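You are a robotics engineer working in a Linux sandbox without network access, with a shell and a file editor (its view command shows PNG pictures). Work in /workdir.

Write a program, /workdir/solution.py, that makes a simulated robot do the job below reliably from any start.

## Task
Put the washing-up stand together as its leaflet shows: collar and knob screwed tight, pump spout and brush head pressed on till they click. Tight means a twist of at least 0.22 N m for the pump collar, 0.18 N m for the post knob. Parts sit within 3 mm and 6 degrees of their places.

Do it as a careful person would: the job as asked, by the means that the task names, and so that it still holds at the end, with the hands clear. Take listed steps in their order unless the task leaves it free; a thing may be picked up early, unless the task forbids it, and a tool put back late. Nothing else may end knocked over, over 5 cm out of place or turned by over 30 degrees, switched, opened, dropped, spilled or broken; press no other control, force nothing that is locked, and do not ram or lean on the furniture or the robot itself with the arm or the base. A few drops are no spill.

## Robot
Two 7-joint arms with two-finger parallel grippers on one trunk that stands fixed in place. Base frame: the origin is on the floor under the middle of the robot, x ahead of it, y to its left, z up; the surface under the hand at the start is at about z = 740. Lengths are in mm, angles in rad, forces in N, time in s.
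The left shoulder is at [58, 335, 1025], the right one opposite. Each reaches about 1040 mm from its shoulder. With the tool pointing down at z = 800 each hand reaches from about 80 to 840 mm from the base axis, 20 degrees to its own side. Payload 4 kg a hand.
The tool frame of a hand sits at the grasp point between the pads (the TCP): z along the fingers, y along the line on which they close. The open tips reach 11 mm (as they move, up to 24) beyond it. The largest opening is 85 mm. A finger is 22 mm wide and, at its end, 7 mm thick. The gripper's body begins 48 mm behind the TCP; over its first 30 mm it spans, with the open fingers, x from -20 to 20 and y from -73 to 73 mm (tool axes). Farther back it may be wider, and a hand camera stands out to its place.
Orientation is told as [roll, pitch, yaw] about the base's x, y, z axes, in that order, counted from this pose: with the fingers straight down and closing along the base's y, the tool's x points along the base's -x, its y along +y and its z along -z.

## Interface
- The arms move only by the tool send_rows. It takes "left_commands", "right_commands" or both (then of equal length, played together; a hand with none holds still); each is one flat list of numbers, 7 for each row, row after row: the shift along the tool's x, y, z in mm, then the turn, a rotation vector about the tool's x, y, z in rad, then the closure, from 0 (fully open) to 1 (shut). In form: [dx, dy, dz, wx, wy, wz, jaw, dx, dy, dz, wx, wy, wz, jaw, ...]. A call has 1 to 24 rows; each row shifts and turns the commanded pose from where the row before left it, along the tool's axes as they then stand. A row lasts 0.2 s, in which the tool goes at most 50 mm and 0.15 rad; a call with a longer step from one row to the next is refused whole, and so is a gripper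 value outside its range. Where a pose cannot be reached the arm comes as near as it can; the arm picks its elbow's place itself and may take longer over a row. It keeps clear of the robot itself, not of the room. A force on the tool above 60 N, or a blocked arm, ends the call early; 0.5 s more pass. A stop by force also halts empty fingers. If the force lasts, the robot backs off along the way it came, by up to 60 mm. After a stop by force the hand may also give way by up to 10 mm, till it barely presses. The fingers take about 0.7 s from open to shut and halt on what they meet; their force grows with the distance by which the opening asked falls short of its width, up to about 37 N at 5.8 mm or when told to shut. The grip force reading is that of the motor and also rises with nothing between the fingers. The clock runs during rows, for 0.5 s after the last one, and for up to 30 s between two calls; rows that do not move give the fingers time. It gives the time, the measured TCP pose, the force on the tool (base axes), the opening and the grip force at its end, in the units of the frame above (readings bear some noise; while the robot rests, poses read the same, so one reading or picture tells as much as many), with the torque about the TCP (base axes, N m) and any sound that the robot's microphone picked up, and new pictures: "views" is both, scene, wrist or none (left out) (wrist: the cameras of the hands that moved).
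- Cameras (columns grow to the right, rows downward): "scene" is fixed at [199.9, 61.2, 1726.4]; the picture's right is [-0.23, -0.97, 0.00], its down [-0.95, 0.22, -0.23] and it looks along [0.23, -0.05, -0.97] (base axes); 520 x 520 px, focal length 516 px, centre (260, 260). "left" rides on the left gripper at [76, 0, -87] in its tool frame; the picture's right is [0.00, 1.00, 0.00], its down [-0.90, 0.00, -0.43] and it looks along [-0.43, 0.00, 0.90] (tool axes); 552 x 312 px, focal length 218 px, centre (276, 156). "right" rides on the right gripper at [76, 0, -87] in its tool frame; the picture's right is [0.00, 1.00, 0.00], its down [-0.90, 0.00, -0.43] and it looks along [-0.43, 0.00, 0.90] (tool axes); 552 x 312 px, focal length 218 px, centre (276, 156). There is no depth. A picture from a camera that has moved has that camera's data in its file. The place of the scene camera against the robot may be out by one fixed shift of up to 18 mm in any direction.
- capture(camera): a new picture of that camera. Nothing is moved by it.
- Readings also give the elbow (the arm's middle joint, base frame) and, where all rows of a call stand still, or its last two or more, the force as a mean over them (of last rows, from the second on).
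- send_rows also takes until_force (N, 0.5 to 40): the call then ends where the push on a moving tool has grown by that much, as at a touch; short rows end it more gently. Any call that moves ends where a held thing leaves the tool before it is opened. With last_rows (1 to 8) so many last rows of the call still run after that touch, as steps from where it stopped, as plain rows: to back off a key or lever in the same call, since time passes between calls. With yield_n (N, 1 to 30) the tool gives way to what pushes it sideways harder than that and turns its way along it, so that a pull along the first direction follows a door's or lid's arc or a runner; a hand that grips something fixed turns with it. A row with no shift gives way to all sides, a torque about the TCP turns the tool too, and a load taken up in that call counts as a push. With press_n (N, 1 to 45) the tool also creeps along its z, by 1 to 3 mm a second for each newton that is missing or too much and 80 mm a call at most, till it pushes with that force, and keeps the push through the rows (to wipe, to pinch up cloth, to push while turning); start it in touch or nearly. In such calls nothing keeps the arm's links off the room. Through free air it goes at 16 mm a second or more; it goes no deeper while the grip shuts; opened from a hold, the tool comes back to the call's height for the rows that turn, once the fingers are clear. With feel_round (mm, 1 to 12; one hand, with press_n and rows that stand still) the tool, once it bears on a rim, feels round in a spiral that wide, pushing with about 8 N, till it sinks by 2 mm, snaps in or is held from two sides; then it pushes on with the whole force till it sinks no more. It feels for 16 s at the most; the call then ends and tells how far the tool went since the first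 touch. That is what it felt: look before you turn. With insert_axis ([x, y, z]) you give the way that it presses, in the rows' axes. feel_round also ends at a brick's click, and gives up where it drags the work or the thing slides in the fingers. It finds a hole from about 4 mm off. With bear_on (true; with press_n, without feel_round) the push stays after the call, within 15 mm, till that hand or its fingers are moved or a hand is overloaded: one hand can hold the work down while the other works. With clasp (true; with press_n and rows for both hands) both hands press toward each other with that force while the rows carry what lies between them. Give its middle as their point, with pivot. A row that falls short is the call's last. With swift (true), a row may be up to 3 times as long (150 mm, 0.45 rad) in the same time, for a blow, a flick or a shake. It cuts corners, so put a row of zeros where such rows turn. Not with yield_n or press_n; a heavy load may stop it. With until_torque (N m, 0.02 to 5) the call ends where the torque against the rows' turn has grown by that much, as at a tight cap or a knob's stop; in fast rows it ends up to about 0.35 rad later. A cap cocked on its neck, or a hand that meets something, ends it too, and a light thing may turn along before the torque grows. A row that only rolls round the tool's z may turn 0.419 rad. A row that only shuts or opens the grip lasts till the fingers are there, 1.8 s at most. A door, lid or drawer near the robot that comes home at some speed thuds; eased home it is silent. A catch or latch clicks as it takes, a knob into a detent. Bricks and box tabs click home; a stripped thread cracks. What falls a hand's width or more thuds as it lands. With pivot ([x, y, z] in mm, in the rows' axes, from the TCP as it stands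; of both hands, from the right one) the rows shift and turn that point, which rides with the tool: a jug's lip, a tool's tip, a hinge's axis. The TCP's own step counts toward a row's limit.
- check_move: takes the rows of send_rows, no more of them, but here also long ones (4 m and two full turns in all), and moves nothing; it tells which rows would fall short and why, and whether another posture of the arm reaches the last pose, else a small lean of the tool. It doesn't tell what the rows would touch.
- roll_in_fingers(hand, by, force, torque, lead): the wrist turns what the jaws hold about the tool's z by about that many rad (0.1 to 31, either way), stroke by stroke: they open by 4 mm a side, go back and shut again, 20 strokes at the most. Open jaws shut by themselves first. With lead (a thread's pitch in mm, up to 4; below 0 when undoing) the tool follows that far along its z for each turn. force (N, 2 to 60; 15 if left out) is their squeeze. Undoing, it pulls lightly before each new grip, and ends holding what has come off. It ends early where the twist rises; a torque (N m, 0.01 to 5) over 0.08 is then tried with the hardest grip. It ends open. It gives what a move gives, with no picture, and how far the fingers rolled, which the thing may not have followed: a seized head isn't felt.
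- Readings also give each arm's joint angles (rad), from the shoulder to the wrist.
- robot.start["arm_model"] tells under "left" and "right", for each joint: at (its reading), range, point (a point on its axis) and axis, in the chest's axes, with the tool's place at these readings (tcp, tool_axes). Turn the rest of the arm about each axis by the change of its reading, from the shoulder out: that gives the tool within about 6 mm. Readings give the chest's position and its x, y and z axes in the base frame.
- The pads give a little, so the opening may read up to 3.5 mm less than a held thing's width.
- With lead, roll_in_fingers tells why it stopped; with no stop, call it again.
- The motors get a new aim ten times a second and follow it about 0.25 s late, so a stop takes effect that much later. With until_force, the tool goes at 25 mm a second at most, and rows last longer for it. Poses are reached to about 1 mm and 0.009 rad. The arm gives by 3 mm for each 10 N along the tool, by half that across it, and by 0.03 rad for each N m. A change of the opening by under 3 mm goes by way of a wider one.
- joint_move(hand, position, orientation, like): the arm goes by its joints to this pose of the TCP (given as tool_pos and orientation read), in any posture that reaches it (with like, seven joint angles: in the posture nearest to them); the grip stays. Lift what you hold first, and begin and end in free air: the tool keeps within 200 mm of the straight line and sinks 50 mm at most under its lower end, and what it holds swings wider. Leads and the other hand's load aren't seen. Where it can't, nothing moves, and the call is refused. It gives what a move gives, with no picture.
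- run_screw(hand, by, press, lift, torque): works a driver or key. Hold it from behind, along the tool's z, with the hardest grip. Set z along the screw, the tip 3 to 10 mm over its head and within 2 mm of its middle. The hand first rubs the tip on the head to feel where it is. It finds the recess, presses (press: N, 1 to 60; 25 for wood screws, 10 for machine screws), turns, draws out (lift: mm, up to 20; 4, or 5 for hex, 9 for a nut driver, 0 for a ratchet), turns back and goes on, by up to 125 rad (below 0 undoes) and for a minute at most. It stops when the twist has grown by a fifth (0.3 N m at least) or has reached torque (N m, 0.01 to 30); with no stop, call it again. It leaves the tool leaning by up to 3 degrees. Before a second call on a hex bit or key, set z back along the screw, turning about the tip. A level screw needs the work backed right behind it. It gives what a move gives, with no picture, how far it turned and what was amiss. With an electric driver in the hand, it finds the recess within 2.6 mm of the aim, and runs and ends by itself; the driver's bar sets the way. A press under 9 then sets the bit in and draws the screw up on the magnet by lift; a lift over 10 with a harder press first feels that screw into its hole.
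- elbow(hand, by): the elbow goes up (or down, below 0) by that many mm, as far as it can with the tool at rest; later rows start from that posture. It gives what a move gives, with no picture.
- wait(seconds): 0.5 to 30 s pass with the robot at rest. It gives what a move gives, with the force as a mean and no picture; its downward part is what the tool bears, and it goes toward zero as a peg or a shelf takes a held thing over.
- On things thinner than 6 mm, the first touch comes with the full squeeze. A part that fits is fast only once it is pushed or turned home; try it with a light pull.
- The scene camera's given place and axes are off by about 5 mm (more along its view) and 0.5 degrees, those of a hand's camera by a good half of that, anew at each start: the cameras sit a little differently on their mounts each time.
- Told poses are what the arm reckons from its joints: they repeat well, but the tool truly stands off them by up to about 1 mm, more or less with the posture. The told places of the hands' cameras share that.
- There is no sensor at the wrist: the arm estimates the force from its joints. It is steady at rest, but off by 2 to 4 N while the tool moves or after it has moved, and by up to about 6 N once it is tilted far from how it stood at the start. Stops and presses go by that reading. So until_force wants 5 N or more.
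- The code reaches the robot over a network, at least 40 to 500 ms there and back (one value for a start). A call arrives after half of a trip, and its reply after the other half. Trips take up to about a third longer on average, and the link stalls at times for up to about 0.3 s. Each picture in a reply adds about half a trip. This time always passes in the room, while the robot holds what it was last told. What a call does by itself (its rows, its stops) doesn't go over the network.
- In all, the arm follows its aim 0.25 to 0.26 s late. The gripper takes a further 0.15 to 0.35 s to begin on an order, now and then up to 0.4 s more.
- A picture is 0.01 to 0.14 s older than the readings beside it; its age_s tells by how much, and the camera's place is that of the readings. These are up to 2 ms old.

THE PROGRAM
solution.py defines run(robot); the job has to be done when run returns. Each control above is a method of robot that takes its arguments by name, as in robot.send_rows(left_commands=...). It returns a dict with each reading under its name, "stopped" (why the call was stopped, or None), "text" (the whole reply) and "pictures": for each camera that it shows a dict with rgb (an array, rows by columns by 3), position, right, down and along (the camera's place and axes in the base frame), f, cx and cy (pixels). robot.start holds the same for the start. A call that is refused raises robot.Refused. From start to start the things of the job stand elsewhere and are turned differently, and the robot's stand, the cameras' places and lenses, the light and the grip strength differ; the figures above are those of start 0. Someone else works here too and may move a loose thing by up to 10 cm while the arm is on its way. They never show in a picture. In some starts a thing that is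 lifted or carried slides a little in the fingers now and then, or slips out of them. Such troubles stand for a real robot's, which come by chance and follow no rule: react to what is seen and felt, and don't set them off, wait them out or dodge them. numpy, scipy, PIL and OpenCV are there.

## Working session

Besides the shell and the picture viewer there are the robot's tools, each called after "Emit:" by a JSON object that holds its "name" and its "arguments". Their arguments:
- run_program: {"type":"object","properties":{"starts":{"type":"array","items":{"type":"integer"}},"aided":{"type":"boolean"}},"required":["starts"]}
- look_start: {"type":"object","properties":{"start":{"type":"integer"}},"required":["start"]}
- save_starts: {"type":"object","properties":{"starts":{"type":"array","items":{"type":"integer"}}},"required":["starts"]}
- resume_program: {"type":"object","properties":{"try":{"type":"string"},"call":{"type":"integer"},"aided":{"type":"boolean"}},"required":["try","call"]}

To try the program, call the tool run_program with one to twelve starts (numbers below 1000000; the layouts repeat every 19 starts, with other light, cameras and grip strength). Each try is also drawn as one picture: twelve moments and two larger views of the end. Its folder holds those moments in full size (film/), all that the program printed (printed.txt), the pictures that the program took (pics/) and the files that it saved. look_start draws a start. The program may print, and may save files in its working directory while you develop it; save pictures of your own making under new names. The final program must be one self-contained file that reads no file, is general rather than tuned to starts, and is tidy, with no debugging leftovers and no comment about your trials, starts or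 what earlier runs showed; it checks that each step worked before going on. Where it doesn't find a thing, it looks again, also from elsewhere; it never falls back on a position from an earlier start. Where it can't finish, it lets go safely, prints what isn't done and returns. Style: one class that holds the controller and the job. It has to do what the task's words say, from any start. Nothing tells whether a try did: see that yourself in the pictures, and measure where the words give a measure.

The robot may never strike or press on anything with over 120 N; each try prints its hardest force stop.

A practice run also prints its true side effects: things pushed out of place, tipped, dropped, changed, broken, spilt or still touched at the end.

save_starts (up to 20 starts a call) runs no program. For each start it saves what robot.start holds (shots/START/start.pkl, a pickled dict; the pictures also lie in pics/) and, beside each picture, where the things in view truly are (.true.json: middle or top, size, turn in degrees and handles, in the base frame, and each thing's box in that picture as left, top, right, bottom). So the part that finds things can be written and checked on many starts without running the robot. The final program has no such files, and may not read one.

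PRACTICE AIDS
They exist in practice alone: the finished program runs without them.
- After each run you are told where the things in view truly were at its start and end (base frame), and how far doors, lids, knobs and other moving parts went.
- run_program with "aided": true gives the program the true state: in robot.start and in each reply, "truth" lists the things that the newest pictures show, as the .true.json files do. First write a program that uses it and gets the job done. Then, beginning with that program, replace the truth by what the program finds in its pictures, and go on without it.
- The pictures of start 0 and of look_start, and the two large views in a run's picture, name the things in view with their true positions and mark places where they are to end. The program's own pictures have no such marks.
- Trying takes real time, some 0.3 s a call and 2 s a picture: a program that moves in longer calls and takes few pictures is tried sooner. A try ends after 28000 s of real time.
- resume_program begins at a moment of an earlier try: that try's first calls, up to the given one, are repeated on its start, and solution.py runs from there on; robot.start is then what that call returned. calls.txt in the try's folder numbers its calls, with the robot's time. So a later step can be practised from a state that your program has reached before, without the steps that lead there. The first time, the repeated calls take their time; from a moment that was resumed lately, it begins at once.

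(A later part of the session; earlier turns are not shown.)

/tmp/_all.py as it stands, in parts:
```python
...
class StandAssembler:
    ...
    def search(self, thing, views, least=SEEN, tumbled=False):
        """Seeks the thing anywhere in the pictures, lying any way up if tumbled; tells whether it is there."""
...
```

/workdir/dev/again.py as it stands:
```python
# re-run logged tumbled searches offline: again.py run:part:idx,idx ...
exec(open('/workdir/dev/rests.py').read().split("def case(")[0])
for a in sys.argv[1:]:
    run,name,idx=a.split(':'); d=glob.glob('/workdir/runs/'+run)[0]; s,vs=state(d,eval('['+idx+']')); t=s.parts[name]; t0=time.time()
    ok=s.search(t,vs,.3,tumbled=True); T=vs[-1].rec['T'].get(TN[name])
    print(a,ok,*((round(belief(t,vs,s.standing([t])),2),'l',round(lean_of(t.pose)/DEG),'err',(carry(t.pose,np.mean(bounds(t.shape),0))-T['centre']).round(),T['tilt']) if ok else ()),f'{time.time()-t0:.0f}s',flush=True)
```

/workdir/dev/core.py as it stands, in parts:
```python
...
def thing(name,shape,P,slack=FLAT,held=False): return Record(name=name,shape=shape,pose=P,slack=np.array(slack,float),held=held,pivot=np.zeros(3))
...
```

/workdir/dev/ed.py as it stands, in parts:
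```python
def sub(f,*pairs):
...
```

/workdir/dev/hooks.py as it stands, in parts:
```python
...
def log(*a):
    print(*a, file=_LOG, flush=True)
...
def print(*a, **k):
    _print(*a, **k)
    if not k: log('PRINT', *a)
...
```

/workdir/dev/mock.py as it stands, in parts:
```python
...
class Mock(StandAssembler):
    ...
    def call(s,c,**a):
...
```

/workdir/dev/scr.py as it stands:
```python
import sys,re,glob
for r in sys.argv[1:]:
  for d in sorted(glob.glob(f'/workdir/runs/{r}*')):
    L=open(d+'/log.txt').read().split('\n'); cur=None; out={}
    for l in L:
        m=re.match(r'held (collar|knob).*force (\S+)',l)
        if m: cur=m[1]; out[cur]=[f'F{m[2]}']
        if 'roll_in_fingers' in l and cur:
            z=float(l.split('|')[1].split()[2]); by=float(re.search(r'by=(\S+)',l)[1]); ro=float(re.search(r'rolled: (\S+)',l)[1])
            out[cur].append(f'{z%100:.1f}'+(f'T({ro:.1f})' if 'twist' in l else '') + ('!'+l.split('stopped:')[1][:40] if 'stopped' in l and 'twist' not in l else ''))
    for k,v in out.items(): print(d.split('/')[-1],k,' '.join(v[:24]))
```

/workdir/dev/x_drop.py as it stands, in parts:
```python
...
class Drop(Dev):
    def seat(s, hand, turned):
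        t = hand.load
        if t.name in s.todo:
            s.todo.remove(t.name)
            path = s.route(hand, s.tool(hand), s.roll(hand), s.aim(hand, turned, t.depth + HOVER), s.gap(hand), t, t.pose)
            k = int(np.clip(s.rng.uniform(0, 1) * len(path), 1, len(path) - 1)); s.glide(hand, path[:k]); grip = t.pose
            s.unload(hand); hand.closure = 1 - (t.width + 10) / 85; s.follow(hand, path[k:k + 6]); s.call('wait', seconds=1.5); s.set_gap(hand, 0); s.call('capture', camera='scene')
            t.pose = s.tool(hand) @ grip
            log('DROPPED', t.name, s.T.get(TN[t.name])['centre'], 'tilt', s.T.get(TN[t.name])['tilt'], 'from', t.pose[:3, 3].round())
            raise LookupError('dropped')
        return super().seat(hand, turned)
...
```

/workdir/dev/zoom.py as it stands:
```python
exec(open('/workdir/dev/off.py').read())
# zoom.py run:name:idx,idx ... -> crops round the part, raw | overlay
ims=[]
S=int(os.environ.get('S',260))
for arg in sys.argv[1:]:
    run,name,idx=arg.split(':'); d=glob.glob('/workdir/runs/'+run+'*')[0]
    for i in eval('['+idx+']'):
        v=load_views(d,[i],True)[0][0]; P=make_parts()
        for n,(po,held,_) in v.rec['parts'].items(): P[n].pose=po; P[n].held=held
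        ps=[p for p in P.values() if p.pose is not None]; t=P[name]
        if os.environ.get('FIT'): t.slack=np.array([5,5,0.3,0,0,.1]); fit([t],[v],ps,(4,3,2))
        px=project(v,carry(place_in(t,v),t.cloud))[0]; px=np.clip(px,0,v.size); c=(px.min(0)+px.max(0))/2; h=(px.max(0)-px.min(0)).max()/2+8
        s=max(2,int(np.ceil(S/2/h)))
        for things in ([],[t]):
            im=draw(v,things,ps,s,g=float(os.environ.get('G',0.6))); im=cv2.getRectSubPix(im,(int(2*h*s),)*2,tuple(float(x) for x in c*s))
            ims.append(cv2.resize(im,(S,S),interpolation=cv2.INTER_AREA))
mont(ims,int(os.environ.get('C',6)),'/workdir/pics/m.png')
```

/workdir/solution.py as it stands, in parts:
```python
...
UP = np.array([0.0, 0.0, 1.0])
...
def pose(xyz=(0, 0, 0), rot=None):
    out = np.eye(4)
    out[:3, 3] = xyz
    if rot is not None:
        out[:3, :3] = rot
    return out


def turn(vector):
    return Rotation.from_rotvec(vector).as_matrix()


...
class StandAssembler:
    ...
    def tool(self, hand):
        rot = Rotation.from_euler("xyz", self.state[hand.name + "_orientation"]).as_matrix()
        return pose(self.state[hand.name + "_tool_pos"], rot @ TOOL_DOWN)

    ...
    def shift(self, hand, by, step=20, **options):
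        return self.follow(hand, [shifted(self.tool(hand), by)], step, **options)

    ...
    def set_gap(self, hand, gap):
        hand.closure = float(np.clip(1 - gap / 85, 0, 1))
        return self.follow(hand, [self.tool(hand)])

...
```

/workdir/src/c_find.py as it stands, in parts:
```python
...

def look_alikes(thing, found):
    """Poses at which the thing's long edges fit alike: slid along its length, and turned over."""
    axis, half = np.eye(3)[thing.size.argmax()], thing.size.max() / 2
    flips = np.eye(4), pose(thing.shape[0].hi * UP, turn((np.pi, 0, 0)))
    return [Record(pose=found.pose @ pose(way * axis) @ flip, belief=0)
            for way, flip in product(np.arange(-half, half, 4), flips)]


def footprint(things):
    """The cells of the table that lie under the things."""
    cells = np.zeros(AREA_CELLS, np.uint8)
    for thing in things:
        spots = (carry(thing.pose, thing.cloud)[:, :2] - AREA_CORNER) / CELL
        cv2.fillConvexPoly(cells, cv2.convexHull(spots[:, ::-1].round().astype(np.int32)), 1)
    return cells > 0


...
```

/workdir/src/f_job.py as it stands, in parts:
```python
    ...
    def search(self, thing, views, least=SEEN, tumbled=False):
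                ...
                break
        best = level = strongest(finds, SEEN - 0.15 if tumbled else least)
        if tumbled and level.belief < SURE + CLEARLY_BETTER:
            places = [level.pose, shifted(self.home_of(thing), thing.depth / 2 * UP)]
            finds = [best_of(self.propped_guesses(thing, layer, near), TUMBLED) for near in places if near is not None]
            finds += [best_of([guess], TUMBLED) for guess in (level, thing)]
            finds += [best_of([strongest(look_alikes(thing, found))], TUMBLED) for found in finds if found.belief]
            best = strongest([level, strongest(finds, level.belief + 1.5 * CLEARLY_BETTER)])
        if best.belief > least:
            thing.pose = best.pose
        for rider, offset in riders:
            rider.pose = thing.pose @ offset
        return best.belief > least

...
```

```bash
cd /workdir && python3 - <<'E'
import sys; sys.path.insert(0,'dev')
from ed import sub
sub('src/c_find.py',
(('def look_alikes(thing, found):','def footprint(things):'),'''def either_way_up(thing, place):
    return place, place @ pose(thing.shape[0].hi * UP, turn((np.pi, 0, 0)))


def look_alikes(thing, found):
    """Poses at which the thing's long edges fit alike: slid along its length, and turned over."""
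    axis, half = np.eye(3)[thing.size.argmax()], thing.size.max() / 2
    return [Record(pose=place, belief=0) for way in np.arange(-half, half, 4)
            for place in either_way_up(thing, found.pose @ pose(way * axis))]


'''))
sub('src/f_job.py',
('''        if best.belief > least:
            thing.pose = best.pose
''','''        if best.belief > least and thing.name == "grid" and thing.pose is not None:  # its two faces are alike
            thing.pose = max(either_way_up(thing, best.pose), key=lambda p: p[:3, 2] @ (3 * UP + thing.pose[:3, 2]))
        elif best.belief > least:
            thing.pose = best.pose
'''))
sub('dev/x_drop.py',
("s.call('wait', seconds=1.5); s.set_gap(hand, 0); s.call('capture', camera='scene')\n            t.pose = s.tool(hand) @ grip","s.call('wait', seconds=1.5); t.pose = s.tool(hand) @ grip; s.shift(hand, 70 * UP * (t.name in ('flask', 'post', 'handle'))); s.set_gap(hand, 0); s.call('capture', camera='scene')"))
E
python3 dev/again.py 030_start210:grid:47,48,49; dev/build.sh; python3 dev/mock.py 19; awk 'length>120' solution.py | wc -l; python3 -m pyflakes solution.py 2>&1 | head; cp solution.py solution_031_clean.py
```

```text
030_start210:grid:47,48,49 True 0.86 l 90 err [-0. -0. -0.] 90 14s
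1807 solution.py
The stand is assembled.
19 {'send_rows': 249, 'joint_move': 20, 'roll_in_fingers': 28} el 325 bound 460 u 0.9 lim 0 dev 4.0 [] 12
0
python3.13: No module named pyflakes
```

Emit:
{"name": "run_program", "arguments": {"starts": [131,132,133,134,135,136,137,138,139,140,141,142], "aided": false}}

```text
start 131: the program ran to its end; ended at 1174 s after 514 calls; force stops 0; side effects: none; picture: runs/031_start131/film.png
truly, at the start (base frame, mm): stand base middle [471.0, 112.0, 753.0], turned -89.0 degrees; soap flask middle [491.0, 427.0, 787.0], turned 75.0 degrees; pump insert middle [499.0, -155.0, 798.0], turned -73.0 degrees; sponge grid middle [329.0, 178.0, 748.0], turned 35.0 degrees; brush pot middle [612.0, 103.0, 761.0], turned -12.0 degrees; brush handle middle [414.0, -302.0, 801.0], turned -56.0 degrees; square post middle [516.0, -208.0, 867.0], turned -73.0 degrees; cloth bar middle [324.0, -138.0, 753.0], turned -84.0 degrees; pump collar middle [477.0, 308.0, 748.0], turned -72.0 degrees; pump spout middle [610.0, 218.0, 752.0], turned -29.0 degrees; brush head middle [391.0, -208.0, 758.0], turned 141.0 degrees; post knob middle [361.0, 62.0, 749.0], turned 156.0 degrees; packing block middle [507.0, -181.0, 775.0], turned -73.0 degrees; link piece middle [595.0, -245.0, 747.0], turned -90.0 degrees; stand leaflet middle [773.0, 29.0, 873.0], turned -84.0 degrees; power block middle [665.0, -247.0, 751.0], turned -90.0 degrees
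truly, at the end (base frame, mm): stand base middle [471.0, 112.0, 753.0], turned -89.0 degrees; soap flask middle [457.0, 197.0, 799.0], turned 92.0 degrees; sponge grid middle [448.0, 112.0, 768.0], turned 91.0 degrees; brush pot middle [459.0, 27.0, 773.0], turned -7.0 degrees; brush handle middle [459.0, 27.0, 820.0], turned -22.0 degrees; square post middle [507.0, 113.0, 843.0], turned -1.0 degrees; cloth bar middle [507.0, 113.0, 929.0], turned -91.0 degrees; pump collar middle [457.0, 197.0, 844.0], turned 116.0 degrees; pump spout middle [446.0, 197.0, 876.0], turned -88.0 degrees; brush head middle [459.0, 27.0, 889.0], turned 142.0 degrees; post knob middle [507.0, 113.0, 937.0], turned -180.0 degrees
The stand is assembled.

start 132: the program ran to its end; ended at 1172 s after 534 calls; force stops 0; side effects: none; picture: runs/031_start132/film.png
truly, at the start (base frame, mm): stand base middle [429.0, 60.0, 753.0], turned -93.0 degrees; soap flask middle [551.0, 77.0, 787.0], turned 122.0 degrees; pump insert middle [528.0, -129.0, 750.0], turned 177.0 degrees; sponge grid middle [332.0, 267.0, 748.0], turned -21.0 degrees; brush pot middle [321.0, -275.0, 761.0], turned 157.0 degrees; brush handle middle [604.0, -238.0, 801.0], turned -108.0 degrees; square post middle [461.0, -261.0, 867.0], turned -80.0 degrees; cloth bar middle [325.0, -8.0, 753.0], turned -83.0 degrees; pump collar middle [288.0, 156.0, 748.0], turned -39.0 degrees; pump spout middle [538.0, 340.0, 752.0], turned 124.0 degrees; brush head middle [356.0, -155.0, 758.0], turned 124.0 degrees; post knob middle [371.0, 343.0, 749.0], turned 156.0 degrees; packing block middle [456.0, -234.0, 775.0], turned -80.0 degrees; stand leaflet middle [706.0, 32.0, 873.0],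 turned -88.0 degrees
truly, at the end (base frame, mm): stand base middle [429.0, 60.0, 753.0], turned -93.0 degrees; soap flask middle [421.0, 145.0, 799.0], turned 179.0 degrees; sponge grid middle [405.0, 60.0, 768.0], turned -92.0 degrees; brush pot middle [412.0, -24.0, 773.0], turned 167.0 degrees; brush handle middle [413.0, -24.0, 820.0], turned -69.0 degrees; square post middle [465.0, 58.0, 843.0], turned -4.0 degrees; cloth bar middle [465.0, 58.0, 929.0], turned -95.0 degrees; pump collar middle [421.0, 145.0, 844.0], turned -1.0 degrees; pump spout middle [410.0, 146.0, 876.0], turned -93.0 degrees; brush head middle [413.0, -24.0, 888.0], turned 135.0 degrees; post knob middle [465.0, 58.0, 937.0], turned 44.0 degrees
The stand is assembled.

start 133: the program ran to its end; ended at 1297 s after 579 calls; force stops 0; side effects: none; picture: runs/031_start133/film.png
truly, at the start (base frame, mm): stand base middle [516.0, 54.0, 753.0], turned -90.0 degrees; soap flask middle [506.0, 309.0, 787.0], turned 169.0 degrees; pump insert middle [516.0, -165.0, 798.0], turned -91.0 degrees; sponge grid middle [385.0, 175.0, 748.0], turned -154.0 degrees; brush pot middle [626.0, -131.0, 761.0], turned 124.0 degrees; brush handle middle [644.0, -211.0, 801.0], turned -10.0 degrees; square post middle [515.0, -221.0, 867.0], turned -91.0 degrees; cloth bar middle [411.0, -69.0, 753.0], turned -97.0 degrees; pump collar middle [622.0, 328.0, 748.0], turned -6.0 degrees; pump spout middle [391.0, 299.0, 752.0], turned 85.0 degrees; brush head middle [337.0, -44.0, 758.0], turned 32.0 degrees; post knob middle [661.0, -44.0, 749.0], turned -98.0 degrees; packing block middle [516.0, -193.0, 775.0], turned -91.0 degrees; stand leaflet middle [829.0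, 121.0, 873.0], turned -87.0 degrees; link piece middle [645.0, -295.0, 747.0], turned -90.0 degrees
truly, at the end (base frame, mm): stand base middle [516.0, 54.0, 753.0], turned -90.0 degrees; soap flask middle [504.0, 138.0, 799.0], turned -178.0 degrees; sponge grid middle [492.0, 53.0, 768.0], turned -90.0 degrees; brush pot middle [503.0, -31.0, 773.0], turned 114.0 degrees; brush handle middle [504.0, -31.0, 820.0], turned 13.0 degrees; square post middle [552.0, 54.0, 843.0], turned 1.0 degrees; cloth bar middle [552.0, 54.0, 929.0], turned -90.0 degrees; pump collar middle [504.0, 138.0, 844.0], turned -25.0 degrees; pump spout middle [491.0, 138.0, 876.0], turned -90.0 degrees; brush head middle [504.0, -31.0, 888.0], turned 13.0 degrees; post knob middle [552.0, 54.0, 937.0], turned -74.0 degrees
The stand is assembled.

start 134: the program ran to its end; ended at 1203 s after 518 calls; force stops 0; side effects: none; picture: runs/031_start134/film.png
truly, at the start (base frame, mm): stand base middle [466.0, 72.0, 753.0], turned 81.0 degrees; soap flask middle [622.0, 311.0, 787.0], turned 6.0 degrees; pump insert middle [546.0, -123.0, 798.0], turned -102.0 degrees; sponge grid middle [329.0, 111.0, 748.0], turned 9.0 degrees; brush pot middle [423.0, -137.0, 761.0], turned 129.0 degrees; brush handle middle [316.0, -300.0, 801.0], turned 153.0 degrees; square post middle [535.0, -178.0, 867.0], turned -102.0 degrees; cloth bar middle [320.0, -84.0, 753.0], turned 106.0 degrees; pump collar middle [307.0, 330.0, 748.0], turned 41.0 degrees; pump spout middle [435.0, 349.0, 752.0], turned -89.0 degrees; brush head middle [409.0, -241.0, 758.0], turned 46.0 degrees; post knob middle [238.0, -175.0, 749.0], turned -158.0 degrees; packing block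 middle [541.0, -151.0, 775.0], turned -102.0 degrees; link piece middle [545.0, -295.0, 747.0], turned -90.0 degrees; stand leaflet middle [751.0, 8.0, 873.0], turned -105.0 degrees; power block middle [615.0, -297.0, 751.0], turned -90.0 degrees
truly, at the end (base frame, mm): stand base middle [465.0, 72.0, 753.0], turned 81.0 degrees; soap flask middle [464.0, -15.0, 799.0], turned -9.0 degrees; sponge grid middle [489.0, 68.0, 768.0], turned 81.0 degrees; brush pot middle [493.0, 154.0, 773.0], turned 149.0 degrees; brush handle middle [494.0, 154.0, 820.0], turned -173.0 degrees; square post middle [430.0, 77.0, 843.0], turned -11.0 degrees; cloth bar middle [430.0, 77.0, 929.0], turned 78.0 degrees; pump collar middle [464.0, -15.0, 844.0], turned 26.0 degrees; pump spout middle [475.0, -16.0, 876.0], turned 81.0 degrees; brush head middle [493.0, 154.0, 888.0], turned 69.0 degrees; post knob middle [430.0, 77.0, 937.0], turned 74.0 degrees
The stand is assembled.

start 135: the program ran to its end; ended at 1224 s after 536 calls; force stops 0; side effects: none; picture: runs/031_start135/film.png
truly, at the start (base frame, mm): stand base middle [482.0, 77.0, 753.0], turned -89.0 degrees; soap flask middle [555.0, 361.0, 787.0], turned 175.0 degrees; pump insert middle [524.0, -100.0, 798.0], turned -102.0 degrees; sponge grid middle [349.0, 216.0, 748.0], turned -66.0 degrees; brush pot middle [420.0, -281.0, 761.0], turned 129.0 degrees; brush handle middle [596.0, -32.0, 801.0], turned -47.0 degrees; square post middle [513.0, -155.0, 867.0], turned -102.0 degrees; cloth bar middle [383.0, 44.0, 753.0], turned -96.0 degrees; pump collar middle [373.0, 307.0, 748.0], turned -54.0 degrees; pump spout middle [316.0, 90.0, 752.0], turned -10.0 degrees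; brush head middle [619.0, 41.0, 758.0], turned 143.0 degrees; post knob middle [453.0, 346.0, 749.0], turned -172.0 degrees; packing block middle [518.0, -127.0, 775.0], turned -102.0 degrees; link piece middle [595.0, -245.0, 747.0], turned -90.0 degrees; power block middle [665.0, -247.0, 751.0], turned -90.0 degrees; link piece middle [735.0, -250.0, 747.0], turned -90.0 degrees
truly, at the end (base frame, mm): stand base middle [484.0, 166.0, 753.0], turned -88.0 degrees; soap flask middle [469.0, 250.0, 799.0], turned -178.0 degrees; sponge grid middle [459.0, 164.0, 768.0], turned -88.0 degrees; brush pot middle [473.0, 81.0, 773.0], turned 160.0 degrees; brush handle middle [473.0, 81.0, 820.0], turned -35.0 degrees; square post middle [520.0, 167.0, 843.0], turned 2.0 degrees; cloth bar middle [520.0, 167.0, 929.0], turned -88.0 degrees; pump collar middle [469.0, 250.0, 844.0], turned -75.0 degrees; pump spout middle [457.0, 250.0, 876.0], turned -88.0 degrees; brush head middle [473.0, 81.0, 888.0], turned 146.0 degrees; post knob middle [520.0, 167.0, 937.0], turned 9.0 degrees
The stand is assembled.

start 136: the program ran to its end; ended at 1559 s after 600 calls; force stops 0; side effects: none; picture: runs/031_start136/film.png
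truly, at the start (base frame, mm): stand base middle [512.0, 57.0, 753.0], turned -92.0 degrees; soap flask middle [635.0, 155.0, 787.0], turned 19.0 degrees; pump insert middle [655.0, -129.0, 798.0], turned -70.0 degrees; sponge grid middle [453.0, 330.0, 748.0], turned -78.0 degrees; brush pot middle [527.0, -323.0, 761.0], turned -57.0 degrees; brush handle middle [374.0, -255.0, 801.0], turned -25.0 degrees; square post middle [674.0, -181.0, 867.0], turned -70.0 degrees; cloth bar middle [378.0, 99.0, 753.0], turned -112.0 degrees; pump collar middle [620.0, -33.0, 748.0], turned -62.0 degrees; pump spout middle [576.0, 305.0, 752.0], turned -137.0 degrees; brush head middle [445.0, -178.0, 758.0], turned 57.0 degrees; post knob middle [363.0, 263.0, 749.0], turned -24.0 degrees; packing block middle [665.0, -155.0, 775.0], turned -70.0 degrees
truly, at the end (base frame, mm): stand base middle [512.0, 57.0, 753.0], turned -92.0 degrees; soap flask middle [504.0, 143.0, 799.0], turned -1.0 degrees; sponge grid middle [488.0, 58.0, 768.0], turned -93.0 degrees; brush pot middle [496.0, -27.0, 773.0], turned -14.0 degrees; brush handle middle [496.0, -26.0, 820.0], turned -5.0 degrees; square post middle [548.0, 56.0, 843.0], turned -5.0 degrees; cloth bar middle [548.0, 56.0, 929.0], turned -95.0 degrees; pump collar middle [504.0, 143.0, 844.0], turned -43.0 degrees; pump spout middle [492.0, 144.0, 876.0], turned -93.0 degrees; brush head middle [496.0, -26.0, 888.0], turned 75.0 degrees; post knob middle [548.0, 56.0, 937.0], turned 176.0 degrees
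The stand is assembled.

start 137: the program ran to its end; ended at 1428 s after 562 calls; force stops 0; side effects: none; picture: runs/031_start137/film.png
truly, at the start (base frame, mm): stand base middle [535.0, 35.0, 753.0], turned -90.0 degrees; soap flask middle [491.0, 292.0, 787.0], turned -112.0 degrees; pump insert middle [527.0, -135.0, 798.0], turned -100.0 degrees; sponge grid middle [361.0, 259.0, 748.0], turned 92.0 degrees; brush pot middle [405.0, -278.0, 761.0], turned 44.0 degrees; brush handle middle [489.0, -293.0, 801.0], turned -71.0 degrees; square post middle [517.0, -190.0, 867.0], turned -100.0 degrees; cloth bar middle [380.0, -38.0, 753.0], turned 46.0 degrees; pump collar middle [645.0, 91.0, 748.0], turned -32.0 degrees; pump spout middle [620.0, 270.0, 752.0], turned 127.0 degrees; brush head middle [416.0, 104.0, 758.0], turned -24.0 degrees; post knob middle [414.0, -173.0, 749.0], turned -75.0 degrees; packing block middle [522.0, -163.0, 775.0], turned -100.0 degrees
truly, at the end (base frame, mm): stand base middle [535.0, 35.0, 753.0], turned -90.0 degrees; soap flask middle [523.0, 120.0, 799.0], turned -89.0 degrees; sponge grid middle [512.0, 35.0, 768.0], turned 90.0 degrees; brush pot middle [522.0, -49.0, 773.0], turned 56.0 degrees; brush handle middle [522.0, -49.0, 820.0], turned -41.0 degrees; square post middle [571.0, 35.0, 843.0], turned -1.0 degrees; cloth bar middle [571.0, 35.0, 929.0], turned 89.0 degrees; pump collar middle [523.0, 120.0, 844.0], turned -40.0 degrees; pump spout middle [511.0, 120.0, 876.0], turned -90.0 degrees; brush head middle [522.0, -49.0, 888.0], turned -42.0 degrees; post knob middle [571.0, 35.0, 937.0], turned -158.0 degrees
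The stand is assembled.

start 138: the program ran to its end; ended at 1324 s after 602 calls; force stops 0; side effects: none; picture: runs/031_start138/film.png
truly, at the start (base frame, mm): stand base middle [540.0, 38.0, 753.0], turned -91.0 degrees; soap flask middle [611.0, 289.0, 787.0], turned 168.0 degrees; pump insert middle [527.0, -157.0, 798.0], turned -103.0 degrees; sponge grid middle [357.0, 193.0, 748.0], turned 103.0 degrees; brush pot middle [663.0, 20.0, 761.0], turned 85.0 degrees; brush handle middle [387.0, -13.0, 801.0], turned -18.0 degrees; square post middle [514.0, -212.0, 867.0], turned -103.0 degrees; cloth bar middle [376.0, -176.0, 753.0], turned 90.0 degrees; pump collar middle [660.0, 182.0, 748.0], turned 73.0 degrees; pump spout middle [387.0, 92.0, 752.0], turned 85.0 degrees; brush head middle [645.0, -176.0, 758.0], turned 123.0 degrees; post knob middle [466.0, 324.0, 749.0], turned 164.0 degrees; packing block middle [520.0, -185.0, 775.0], turned -103.0 degrees; stand leaflet middle [828.0, 81.0, 873.0], turned -86.0 degrees; link piece middle [645.0, -295.0, 747.0], turned -90.0 degrees
truly, at the end (base frame, mm): stand base middle [540.0, 38.0, 753.0], turned -91.0 degrees; soap flask middle [530.0, 124.0, 799.0], turned 180.0 degrees; sponge grid middle [515.0, 39.0, 768.0], turned 89.0 degrees; brush pot middle [525.0, -46.0, 773.0], turned 73.0 degrees; brush handle middle [526.0, -46.0, 820.0], turned -12.0 degrees; square post middle [576.0, 38.0, 843.0], turned -3.0 degrees; cloth bar middle [576.0, 38.0, 929.0], turned 86.0 degrees; pump collar middle [530.0, 124.0, 844.0], turned 107.0 degrees; pump spout middle [517.0, 125.0, 876.0], turned -92.0 degrees; brush head middle [525.0, -46.0, 888.0], turned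 139.0 degrees; post knob middle [576.0, 38.0, 937.0], turned 63.0 degrees
The stand is assembled.

start 139: the program ran to its end; ended at 1430 s after 656 calls; force stops 0; side effects: none; picture: runs/031_start139/film.png
truly, at the start (base frame, mm): stand base middle [431.0, 43.0, 753.0], turned -92.0 degrees; soap flask middle [553.0, 339.0, 787.0], turned 87.0 degrees; pump insert middle [524.0, -129.0, 750.0], turned -60.0 degrees; sponge grid middle [395.0, 342.0, 748.0], turned 151.0 degrees; brush pot middle [342.0, -203.0, 761.0], turned -71.0 degrees; brush handle middle [554.0, 97.0, 801.0], turned 77.0 degrees; square post middle [474.0, -237.0, 867.0], turned -101.0 degrees; cloth bar middle [262.0, -192.0, 753.0], turned 95.0 degrees; pump collar middle [315.0, 136.0, 748.0], turned 171.0 degrees; pump spout middle [346.0, 218.0, 752.0], turned -6.0 degrees; brush head middle [301.0, 52.0, 758.0], turned 30.0 degrees; post knob middle [432.0, 249.0, 749.0], turned -172.0 degrees; packing block middle [479.0, -210.0, 775.0], turned -101.0 degrees; stand leaflet middle [715.0, 41.0, 873.0], turned -93.0 degrees; link piece middle [545.0, -295.0, 747.0], turned -90.0 degrees; power block middle [615.0, -297.0, 751.0], turned -90.0 degrees
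truly, at the end (base frame, mm): stand base middle [431.0, 43.0, 753.0], turned -92.0 degrees; soap flask middle [422.0, 129.0, 799.0], turned 89.0 degrees; sponge grid middle [407.0, 43.0, 768.0], turned 88.0 degrees; brush pot middle [415.0, -41.0, 773.0], turned -67.0 degrees; brush handle middle [415.0, -41.0, 820.0], turned 78.0 degrees; square post middle [467.0, 42.0, 843.0], turned -2.0 degrees; cloth bar middle [467.0, 42.0, 929.0], turned 87.0 degrees; pump collar middle [422.0, 129.0, 844.0], turned -173.0 degrees; pump spout middle [410.0, 129.0, 876.0], turned -92.0 degrees; brush head middle [415.0, -41.0, 888.0], turned 66.0 degrees; post knob middle [467.0, 42.0, 937.0], turned 126.0 degrees
The stand is assembled.

start 140: the program ran to its end; ended at 1161 s after 493 calls; force stops 0; side effects: none; picture: runs/031_start140/film.png
truly, at the start (base frame, mm): stand base middle [427.0, 79.0, 753.0], turned -88.0 degrees; soap flask middle [563.0, 63.0, 787.0], turned -161.0 degrees; pump insert middle [548.0, -72.0, 750.0], turned -21.0 degrees; sponge grid middle [548.0, 319.0, 748.0], turned -88.0 degrees; brush pot middle [316.0, -87.0, 761.0], turned 157.0 degrees; brush handle middle [324.0, 60.0, 801.0], turned -120.0 degrees; square post middle [495.0, -148.0, 867.0], turned -108.0 degrees; cloth bar middle [368.0, 299.0, 753.0], turned -93.0 degrees; pump collar middle [280.0, 210.0, 748.0], turned 91.0 degrees; pump spout middle [285.0, 118.0, 752.0], turned 100.0 degrees; brush head middle [397.0, -320.0, 758.0], turned -153.0 degrees; post knob middle [293.0, -175.0, 749.0], turned -33.0 degrees; packing block middle [504.0, -121.0, 775.0], turned -108.0 degrees; stand leaflet middle [734.0, 56.0, 873.0], turned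 -97.0 degrees; link piece middle [545.0, -295.0, 747.0], turned -90.0 degrees; power block middle [615.0, -297.0, 751.0], turned -90.0 degrees
truly, at the end (base frame, mm): stand base middle [427.0, 79.0, 753.0], turned -88.0 degrees; soap flask middle [412.0, 163.0, 799.0], turned -177.0 degrees; sponge grid middle [402.0, 77.0, 768.0], turned -88.0 degrees; brush pot middle [416.0, -7.0, 773.0], turned -161.0 degrees; brush handle middle [416.0, -8.0, 820.0], turned -116.0 degrees; square post middle [463.0, 80.0, 843.0], turned -90.0 degrees; cloth bar middle [463.0, 80.0, 929.0], turned 89.0 degrees; pump collar middle [412.0, 163.0, 844.0], turned 125.0 degrees; pump spout middle [400.0, 163.0, 876.0], turned -89.0 degrees; brush head middle [416.0, -8.0, 888.0], turned -116.0 degrees; post knob middle [463.0, 80.0, 937.0], turned -75.0 degrees
The stand is assembled.

start 141: the program ran to its end; ended at 1342 s after 554 calls; force stops 0; side effects: none; picture: runs/031_start141/film.png
truly, at the start (base frame, mm): stand base middle [422.0, 123.0, 753.0], turned -91.0 degrees; soap flask middle [548.0, 79.0, 787.0], turned 131.0 degrees; pump insert middle [563.0, -99.0, 798.0], turned -87.0 degrees; sponge grid middle [300.0, 340.0, 748.0], turned -132.0 degrees; brush pot middle [278.0, 120.0, 761.0], turned -34.0 degrees; brush handle middle [369.0, -141.0, 801.0], turned 107.0 degrees; square post middle [565.0, -154.0, 867.0], turned -87.0 degrees; cloth bar middle [280.0, -94.0, 753.0], turned 62.0 degrees; pump collar middle [562.0, 253.0, 748.0], turned 172.0 degrees; pump spout middle [550.0, 313.0, 752.0], turned -106.0 degrees; brush head middle [443.0, -194.0, 758.0], turned 104.0 degrees; post knob middle [271.0, 227.0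, 749.0], turned 104.0 degrees; packing block middle [564.0, -126.0, 775.0], turned -87.0 degrees; link piece middle [545.0, -245.0, 747.0], turned -90.0 degrees; stand leaflet middle [732.0, 78.0, 873.0], turned -98.0 degrees; power block middle [615.0, -247.0, 751.0], turned -90.0 degrees
truly, at the end (base frame, mm): stand base middle [422.0, 123.0, 753.0], turned -91.0 degrees; soap flask middle [411.0, 208.0, 799.0], turned 179.0 degrees; sponge grid middle [398.0, 123.0, 768.0], turned 89.0 degrees; brush pot middle [407.0, 39.0, 773.0], turned -51.0 degrees; brush handle middle [407.0, 40.0, 820.0], turned 123.0 degrees; square post middle [458.0, 123.0, 843.0], turned -3.0 degrees; cloth bar middle [458.0, 123.0, 929.0], turned 87.0 degrees; pump collar middle [411.0, 208.0, 844.0], turned -145.0 degrees; pump spout middle [400.0, 208.0, 876.0], turned -91.0 degrees; brush head middle [407.0, 40.0, 888.0], turned 166.0 degrees; post knob middle [458.0, 123.0, 937.0], turned 85.0 degrees
The stand is assembled.

start 142: the program ran to its end; ended at 1263 s after 550 calls; force stops 0; side effects: none; picture: runs/031_start142/film.png
truly, at the start (base frame, mm): stand base middle [467.0, 109.0, 753.0], turned -89.0 degrees; soap flask middle [322.0, 260.0, 787.0], turned -107.0 degrees; pump insert middle [493.0, -85.0, 798.0], turned -89.0 degrees; sponge grid middle [623.0, 116.0, 748.0], turned -150.0 degrees; brush pot middle [334.0, -113.0, 761.0], turned 73.0 degrees; brush handle middle [286.0, -194.0, 801.0], turned 20.0 degrees; square post middle [494.0, -141.0, 867.0], turned -89.0 degrees; cloth bar middle [370.0, 35.0, 753.0], turned -90.0 degrees; pump collar middle [532.0, 319.0, 748.0], turned -131.0 degrees; pump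 spout middle [329.0, 142.0, 752.0], turned -4.0 degrees; brush head middle [373.0, -188.0, 758.0], turned 16.0 degrees; post knob middle [295.0, 21.0, 749.0], turned 43.0 degrees; packing block middle [494.0, -113.0, 775.0], turned -89.0 degrees; link piece middle [595.0, -245.0, 747.0], turned -90.0 degrees; stand leaflet middle [801.0, 44.0, 873.0], turned -85.0 degrees; power block middle [665.0, -247.0, 751.0], turned -90.0 degrees
truly, at the end (base frame, mm): stand base middle [467.0, 108.0, 753.0], turned -89.0 degrees; soap flask middle [454.0, 193.0, 799.0], turned -88.0 degrees; sponge grid middle [442.0, 109.0, 768.0], turned 91.0 degrees; brush pot middle [455.0, 22.0, 773.0], turned 103.0 degrees; brush handle middle [456.0, 23.0, 820.0], turned 29.0 degrees; square post middle [503.0, 109.0, 843.0], turned 0.0 degrees; cloth bar middle [503.0, 109.0, 929.0], turned -90.0 degrees; pump collar middle [454.0, 193.0, 844.0], turned 177.0 degrees; pump spout middle [442.0, 193.0, 876.0], turned -89.0 degrees; brush head middle [456.0, 23.0, 888.0], turned 14.0 degrees; post knob middle [503.0, 109.0, 937.0], turned 83.0 degrees
The stand is assembled.
```

```bash
cd /workdir; ls runs/031_start136; cat runs/031_start136/printed.txt; head -3 runs/031_start136/calls.txt | cut -c1-300; grep roll_in runs/031_start136/calls.txt | tail -3 | cut -c1-400
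```

```text
calls.txt
film
film.png
pics
printed.txt
solution.py
The stand is assembled.
1 4.1 s send_rows
2 8.3 s send_rows
3 13.1 s send_rows
586 1499.2 s roll_in_fingers
588 1522.9 s roll_in_fingers
590 1539.7 s roll_in_fingers
```

View /workdir/runs/031_start136/film.png

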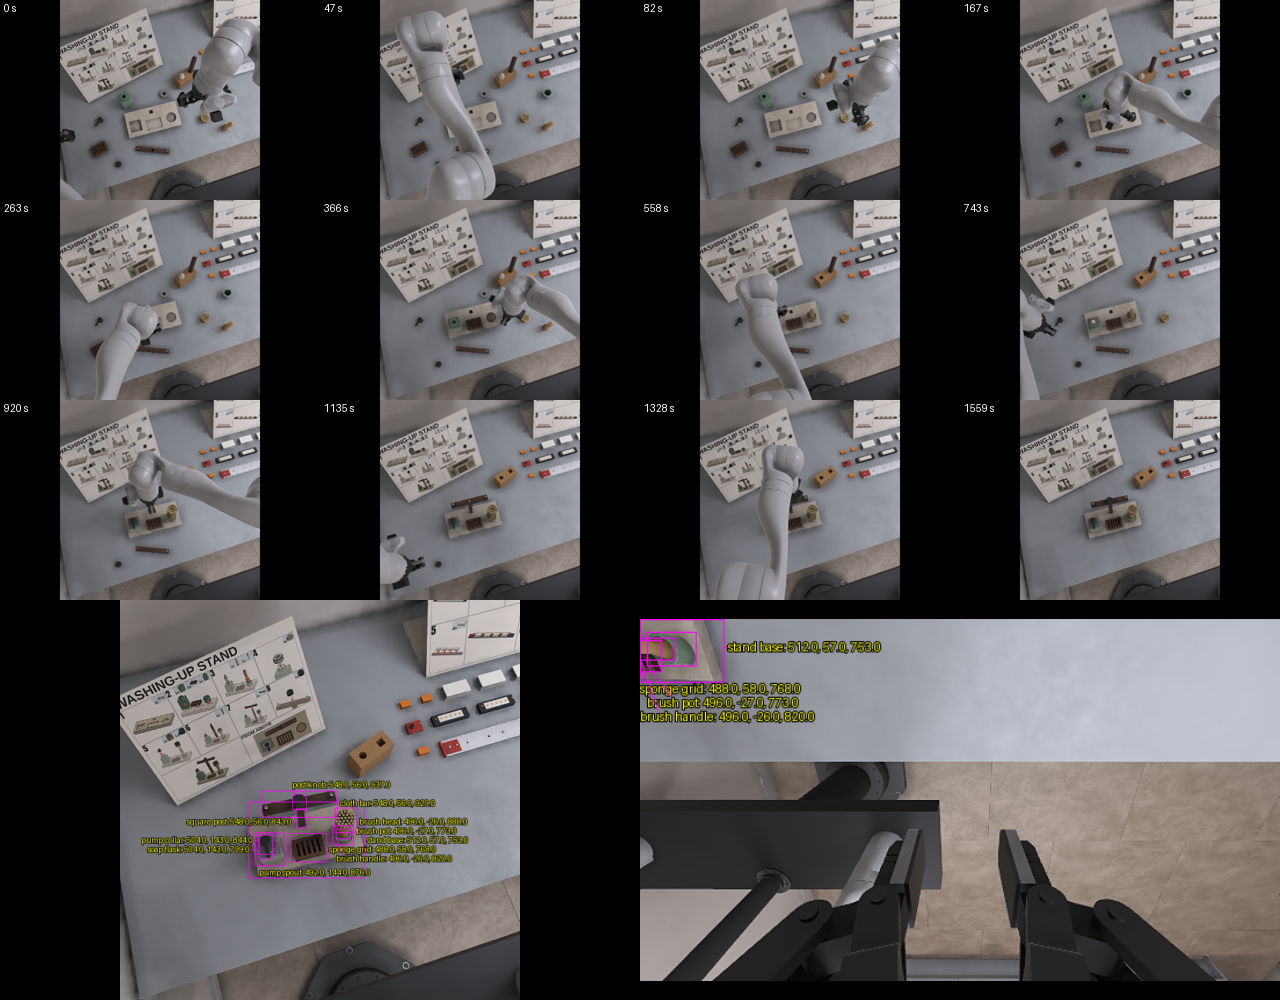

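```bash
cd /workdir && python3 dev/scr.py 029 2>&1 | cut -c1-200 | head -30; cat > dev/marg.py <<'E'
import re,sys,glob,numpy as np,collections
R=collections.defaultdict(list)
for run in sys.argv[1:]:
  for f in sorted(glob.glob(f'runs/{run}*/log.txt')):
    L=[l for l in open(f) if l.startswith(('measure','in_place','NOT IN'))]
    for i,l in enumerate(L):
        if l.startswith('NOT IN'): print(f,l.strip())
        if l.startswith('in_place'):
            n=l.split()[1]; m=re.findall(r'([\d.]+)\[([-\d. ]+)\]',L[i-2])
            (b1,o1),(b2,o2)=[(float(b),np.array(o.split(),float)) for b,o in m[:2]]
            o=o2 if b2>b1+.08 else o1
            R[n].append((b1,b2-b1,np.linalg.norm(o*(1,1,.6)),np.linalg.norm(o2*(1,1,.6))))
for n,r in R.items():
    r=np.array(r); print(n,len(r),'belief min %.2f mean %.2f'%(r[:,0].min(),r[:,0].mean()),'gain max %.2f'%r[:,1].max(),'miss max %.1f'%r[:,2].max(),'free miss max %.1f'%r[:,3].max())
E
python3 dev/marg.py 028 029
```

```text
029_start200 collar F25.5 65.5 66.3 65.4 64.5 63.7 63.3 61.1 59.7 61.8T(0.7) 61.4T(0.3)
029_start200 knob F25.7 58.3 57.9 56.9 58.6 58.9 57.2 56.4 56.2 55.7 55.8 55.3 55.0 54.3 54.3 53.7 53.0 54.2T(1.7) 54.1T(0.3)
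029_start201 collar F40.4 64.9 66.4 66.3 64.0 62.6 62.3 61.9 60.9 60.9T(0.7) 61.4T(0.0)
029_start202 collar F35.1 64.3 65.4 65.2 64.5 63.4 62.9 61.7 60.8 60.8T(0.7) 60.9T(0.1)
029_start203 collar F30.7 68.9 65.8 64.7 63.9 63.3 62.7 61.4 61.2 61.1T(0.7) 61.5T(0.0)
029_start203 knob F30.5 56.1 58.1 57.9 57.6 57.1 56.6 56.0 55.8 55.7 55.3 54.8 54.7 54.1 53.7 53.2 54.0 53.8T(1.7) 54.4T(0.0)
029_start204 collar F37.7 65.8 65.2 64.3 63.2 62.6 61.9 60.6 59.9 61.3T(0.4) 61.7T(0.0)
029_start204 knob F38.1 55.6 58.9 58.5 58.2 57.4 57.7 57.6 56.3 56.7 56.2 56.0 55.3 55.1 54.6 53.7 53.8 54.0T(1.7) 54.3T(0.0)
029_start205 collar F25.7 63.7 66.8 65.8 65.3 64.9 62.2 61.9 60.9 60.3T(1.8) 61.6T(0.0)
029_start205 knob F25.9
029_start206 collar F37.8 68.4 66.6 65.3 64.1 63.2 62.7 62.2 61.5 60.6T(1.3) 60.8T(0.0)
029_start206 knob F37.9 57.5 59.5 58.7 58.3 57.5 58.0 57.5 57.3 56.6 56.0 56.1 56.0 54.3 53.8 53.6 53.0 53.8T(1.3) 54.6T(0.0)
029_start207 knob F34.9 57.3 59.2 58.7 58.9 58.5 57.9 57.5 57.3 57.1 56.2 55.2 55.0 54.7 54.4 53.6 53.7 53.1T(1.7) 54.6T(0.0)
029_start208 collar F38.7 66.2 64.6 65.3 64.7 63.6 62.7 61.8 60.9 61.1T(0.4) 61.5T(0.0)
029_start208 knob F38.5 55.3 58.8 58.5 57.6 57.6 57.6 57.2 56.1 55.9 56.1 55.4 55.5 55.0 54.3 54.0 53.4 52.5T(1.7) 54.7T(0.0)
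029_start209 knob F31.7 55.5 59.0 58.6 58.3 57.8 57.2 57.2 56.9 56.6 55.7 55.1 54.8 54.9 54.4 53.9 53.6 53.5T(1.7) 54.7T(0.2)
029_start215 collar F41.8 65.3 66.7 66.2 63.4 63.2 62.6 61.8 61.0 60.3T(0.4) 60.9T(0.0)
029_start216 collar F22.4 64.8 66.7 65.0 64.6 63.6 62.7 61.6 60.7 61.1T(0.5) 61.5T(0.2)
029_start216 knob F23.0 58.3 58.4 58.2 57.5 57.3 57.2 56.6 56.6 55.8 55.6 55.1 54.3 54.3 54.1 53.6 53.3 53.6T(1.7) 54.5T(0.4)
flask 23 belief min 0.69 mean 0.78 gain max 0.02 miss max 0.9 free miss max 1.1
grid 23 belief min 0.85 mean 0.91 gain max 0.03 miss max 0.9 free miss max 0.9
pot 22 belief min 0.76 mean 0.84 gain max 0.04 miss max 1.1 free miss max 1.2
insert 21 belief min 0.61 mean 0.72 gain max 0.11 miss max 3.2 free miss max 4.3
handle 22 belief min 0.71 mean 0.79 gain max 0.02 miss max 0.8 free miss max 1.3
collar 21 belief min 0.76 mean 0.84 gain max 0.06 miss max 0.7 free miss max 0.9
spout 19 belief min 0.60 mean 0.69 gain max 0.13 miss max 1.6 free miss max 1.4
head 21 belief min 0.62 mean 0.70 gain max 0.03 miss max 1.1 free miss max 1.1
post 21 belief min 0.72 mean 0.81 gain max 0.02 miss max 1.2 free miss max 2.4
bar 19 belief min 0.67 mean 0.80 gain max 0.08 miss max 0.8 free miss max 1.2
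knob 18 belief min 0.50 mean 0.66 gain max 0.03 miss max 0.6 free miss max 0.8
```

```bash
cd /workdir && cat > dev/marg2.py <<'E'
import re,sys,glob,numpy as np,collections
R=collections.defaultdict(list)
for run in sys.argv[1:]:
  for f in sorted(glob.glob(f'runs/{run}*/log.txt')):
    if f[14:17] in ('209','202','207'): continue
    for l in open(f):
        if l.startswith('measure'):
            n=l.split()[1]; b=[float(x) for x in re.findall(r' ([\d.]+)\[',l)]; v=re.search(r'\[[\d, ]+\]',l)[0]
            R[n].append((max(b),f[5:8]+f[13:17]+v.replace(' ','')))
for n,r in sorted(R.items()): print(n,len(r),'med %.2f'%np.median([x[0] for x in r]),*[f'{b}:{w}' for b,w in sorted(r)[:4]])
E
python3 dev/marg2.py 028 029
```

```text
bar 90 med 0.82 0.53:028t109[97,98] 0.72:029t216[168,169] 0.73:029t216[149,150] 0.74:028t113[98,99]
bar* 39 med 0.86 0.73:028t113[95] 0.74:029t216[151] 0.76:029t208[176] 0.78:029t205[179]
base 429 med 0.91 0.76:029t206[76,77] 0.77:029t206[92,93] 0.79:028t118[41,42] 0.8:029t206[69,70]
collar 101 med 0.84 0.42:028t104[57,58] 0.66:028t112[69,70] 0.68:029t206[129,130] 0.71:029t201[96,97]
collar* 44 med 0.83 0.72:029t201[71] 0.76:029t200[93] 0.76:029t200[94,95] 0.77:028t118[59]
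flask 153 med 0.79 0.65:029t216[22,23] 0.65:029t216[55,56] 0.67:029t206[90,91] 0.68:028t112[46,47]
flask* 59 med 0.73 0.49:028t115[25,26] 0.59:028t115[28,29] 0.61:029t215[44] 0.62:029t206[69,70]
grid 65 med 0.91 0.85:029t200[50,51] 0.85:029t206[78,79] 0.86:029t206[78,79] 0.88:029t200[50,51]
grid* 46 med 0.92 0.85:029t200[40] 0.86:029t200[41] 0.88:028t109[31] 0.88:029t206[76,77]
handle 113 med 0.80 0.15:028t109[76,77] 0.5:029t206[147,148] 0.59:028t119[85,86] 0.59:029t215[133,134]
handle* 62 med 0.80 0.63:029t205[75] 0.67:029t204[83] 0.67:029t205[98] 0.68:028t118[53,54]
head 69 med 0.73 0.62:029t206[147,148] 0.62:029t206[147,148] 0.65:029t215[133,134] 0.66:028t112[76,77]
head* 56 med 0.73 0.51:029t203[132] 0.54:029t201[108] 0.59:029t206[135] 0.63:029t216[107]
insert 62 med 0.76 0.61:029t216[57,58] 0.64:028t114[48,49] 0.66:028t104[48,49] 0.66:029t206[92,93]
insert* 43 med 0.74 0.53:029t203[70] 0.59:028t104[45] 0.59:028t113[53] 0.59:029t206[89]
knob 63 med 0.65 0.13:028t109[97,98] 0.43:028t116[111,112] 0.5:028t109[118,119] 0.53:028t109[118,119]
knob* 50 med 0.79 0.47:028t116[103] 0.47:028t116[110] 0.5:028t116[106] 0.54:028t109[95,96]
post 96 med 0.80 0.65:028t118[88,89] 0.66:028t104[96,97] 0.67:028t109[88,89] 0.67:028t109[90,91]
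post* 45 med 0.84 0.66:029t206[151] 0.72:029t215[137] 0.74:028t113[88] 0.74:028t118[80]
pot 108 med 0.84 0.72:028t118[53,54] 0.73:028t113[61,62] 0.74:028t114[53,54] 0.74:029t200[87,88]
pot* 54 med 0.82 0.35:028t123[45,46] 0.37:028t123[39,40] 0.38:028t123[42,43] 0.4:028t123[51]
spout 60 med 0.73 0.39:028t100[88,89] 0.6:029t205[129,130] 0.62:028t109[69,70] 0.62:028t113[77,78]
spout* 42 med 0.83 0.75:029t201[94,95] 0.76:028t109[66] 0.76:028t112[67,68] 0.76:029t201[86]
```

```bash
cd /workdir && grep -E "^(take|measure|TAKE|FIND|search|in_place|held|SINK|press)" runs/028_start116/log.txt | grep knob | sed -E 's/( [0-9]+@-?[0-9]+:[0-9.]+)+//' | tr -s ' ' | cut -c1-170; S=200 C=6 python3 dev/zoom.py 028_start116:knob:103,110,111,112 028_start109:knob:118,119 029_start203:head:132 029_start201:head:108 029_start203:insert:70
```

```text
search knob True 5s 0.8 at [453.1 346.1 749.5] y-13.1 l0.0 | err [0.1 0.1 0.5] y-172.0 l0
take knob left 4.8 tilt 0 spare 24 to [518. 78. 928.]
measure knob True [92, 93] 0.68[-0.2 -0.4 0.2] at [452.9 345.7 749.7] y-13.1 l0.0 | err [-0.1 -0.3 0.7] y-172.0 l0
measure knob* True [94] 0.74[-0.4 0. 0. ] at [452.5 345.4 749.7] y-13.1 l0.2 | err [-0.5 0.4 -0.3] y-172.0 l0
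held knob [-0.37 0.02 17.03] [ 0. -0.29 -0.19] force 19.3
FIND AGAIN knob at [470.6 232.9 971.4] y-56.2 l0.3 | err [ 204.6 -148.1 222.4] y-161.0 l0
search knob True 6s [95, 96, 97] 0.77 at [268.3 380.6 753. ] y64.6 l90.0 | err [ 2.3 -0.4 4. ] y-161.0 l0
FIND AGAIN knob at [268.3 380.6 753. ] y64.6 l90.0 | err [ 2.3 -0.4 4. ] y-161.0 l0
search knob True 3s [98, 99, 100] 0.76 at [265.1 379.6 753. ] y-150.8 l90.0 | err [-0.9 -1.4 4. ] y-161.0 l0
take knob left 111.7 tilt 100 spare 14 to [ 360. -199. 740.]
measure knob True [101, 102] 0.64[ 3. 1.2 -0. ] 0.64[ 3. 1.2 -0. ] at [267.6 381.9 753. ] y-157.8 l90.0 | err [1.6 0.9 4. ] y-161.0 l0
measure knob* False [103] 0.47[ 0. -0.1 0. ] at [267.7 381.5 753. ] y-157.5 l90.0 | err [1.7 0.5 3. ] y-161.0 l0
TAKE FAILED knob
take knob left 145.6 tilt 100 spare 14 to [ 360. -199. 740.]
measure knob True [104, 105] 0.57[ 0.5 -0.5 -0. ] 0.58[ 0.5 -0.5 -0. ] at [268. 381.4 752.9] y-158.4 l90.0 | err [2. 0.4 3.9] y-161.0 l0
measure knob* True [106] 0.50[ 0.1 -0.4 0. ] at [267.7 382.5 752.9] y-158.1 l90.0 | err [1.7 1.5 2.9] y-161.0 l0
held knob [ 0.16 -0.42 16.62] [-0.11 0.08 0.02] force 20.0
measure knob* True [107] 0.43[-0. -0.1 0. ] 0.56[-2.7 0.2 4.5] at [ 357.4 -195.5 771.5] y89.8 l89.8 | err [-0.6 1.5 -0.5] y86.0 l0
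press knob [6. 1.2] {} left [-158.1 -287.46 -179.3 ] F [0.1, 1.7, 3.3]
take knob right 49.3 tilt 40 spare 24 to [ 360. -199. 740.]
measure knob True [108, 109] 0.59[ 0.9 0.4 -0. ] 0.60[ 0.9 0.8 -0. ] at [ 360.4 -198.6 753. ] y93.5 l90.0 | err [0.4 2.4 4. ] y86.0 l0
measure knob* False [110] 0.47[0.5 0. 0. ] at [ 359.9 -198.6 753. ] y93.6 l90.0 | err [-0.1 1.4 3. ] y86.0 l0
TAKE FAILED knob
take knob right 51.5 tilt 50 spare 24 to [ 360. -199. 740.]
measure knob False [111, 112] 0.41[-0.9 3.3 -0.3] 0.43[-0.9 3.1 -0.2] at [ 360.4 -198.6 753. ] y93.5 l90.0 | err [0.4 1.4 4. ] y86.0 l0
FIND AGAIN knob at [ 360.4 -198.6 753. ] y93.5 l90.0 | err [0.4 1.4 4. ] y86.0 l0
search knob True 4s [113, 114, 115] 0.75 at [ 361.6 -201.5 753. ] y-31.7 l90.0 | err [ 1.6 -1.5 4. ] y86.0 l0
search knob True 3s [116, 117, 118] 0.81 at [ 360.1 -200.5 749.5] y4.4 l0.0 | err [ 0.1 -0.5 0.5] y86.0 l0
take knob left 5.0 tilt 0 spare 24 to [518. 78. 928.]
measure knob True [119, 120] 0.72[-0.2 0.6 0.2] at [ 359.8 -199.9 749.7] y4.4 l0.0 | err [-0.2 0.1 0.7] y86.0 l0
measure knob* True [121] 0.79[0. 0.1 0. ] at [ 359.8 -200. 749.7] y4.4 l0.1 | err [-0.2 0. -0.3] y86.0 l0
held knob [-0.93 0.08 16.02] [ 0. -0.06 -0.1 ] force 19.4
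measure knob* True [122, 123] 0.76[-0.1 0. 0. ] 0.78[-0.9 -0. 1.5] at [518.6 78.4 972.2] y-13.8 l0.3 | err [-0.4 0.4 0.2] y68.0 l0
press knob [8. 1.9] {} left [ 0.65 -0.95 6.18] F [-1.8, 0.1, 7.7]
measure knob True [124, 125] 0.62[-0.2 0.1 -0. ] 0.63[-0.2 0.1 -0.1] at [517.5 77.9 937.5] y-14.0 l0.0 | err [-0.5 -0.1 0.5] y44.0 l0
measure knob True [124, 125] 0.62[-0.2 0.1 -0. ] at [517.5 77.9 937.5] y-14.0 l0.0 | err [-0.5 -0.1 0.5] y44.0 l0
in_place knob [-0.2 0.1 -0. ] [0. 0. 0.]
```

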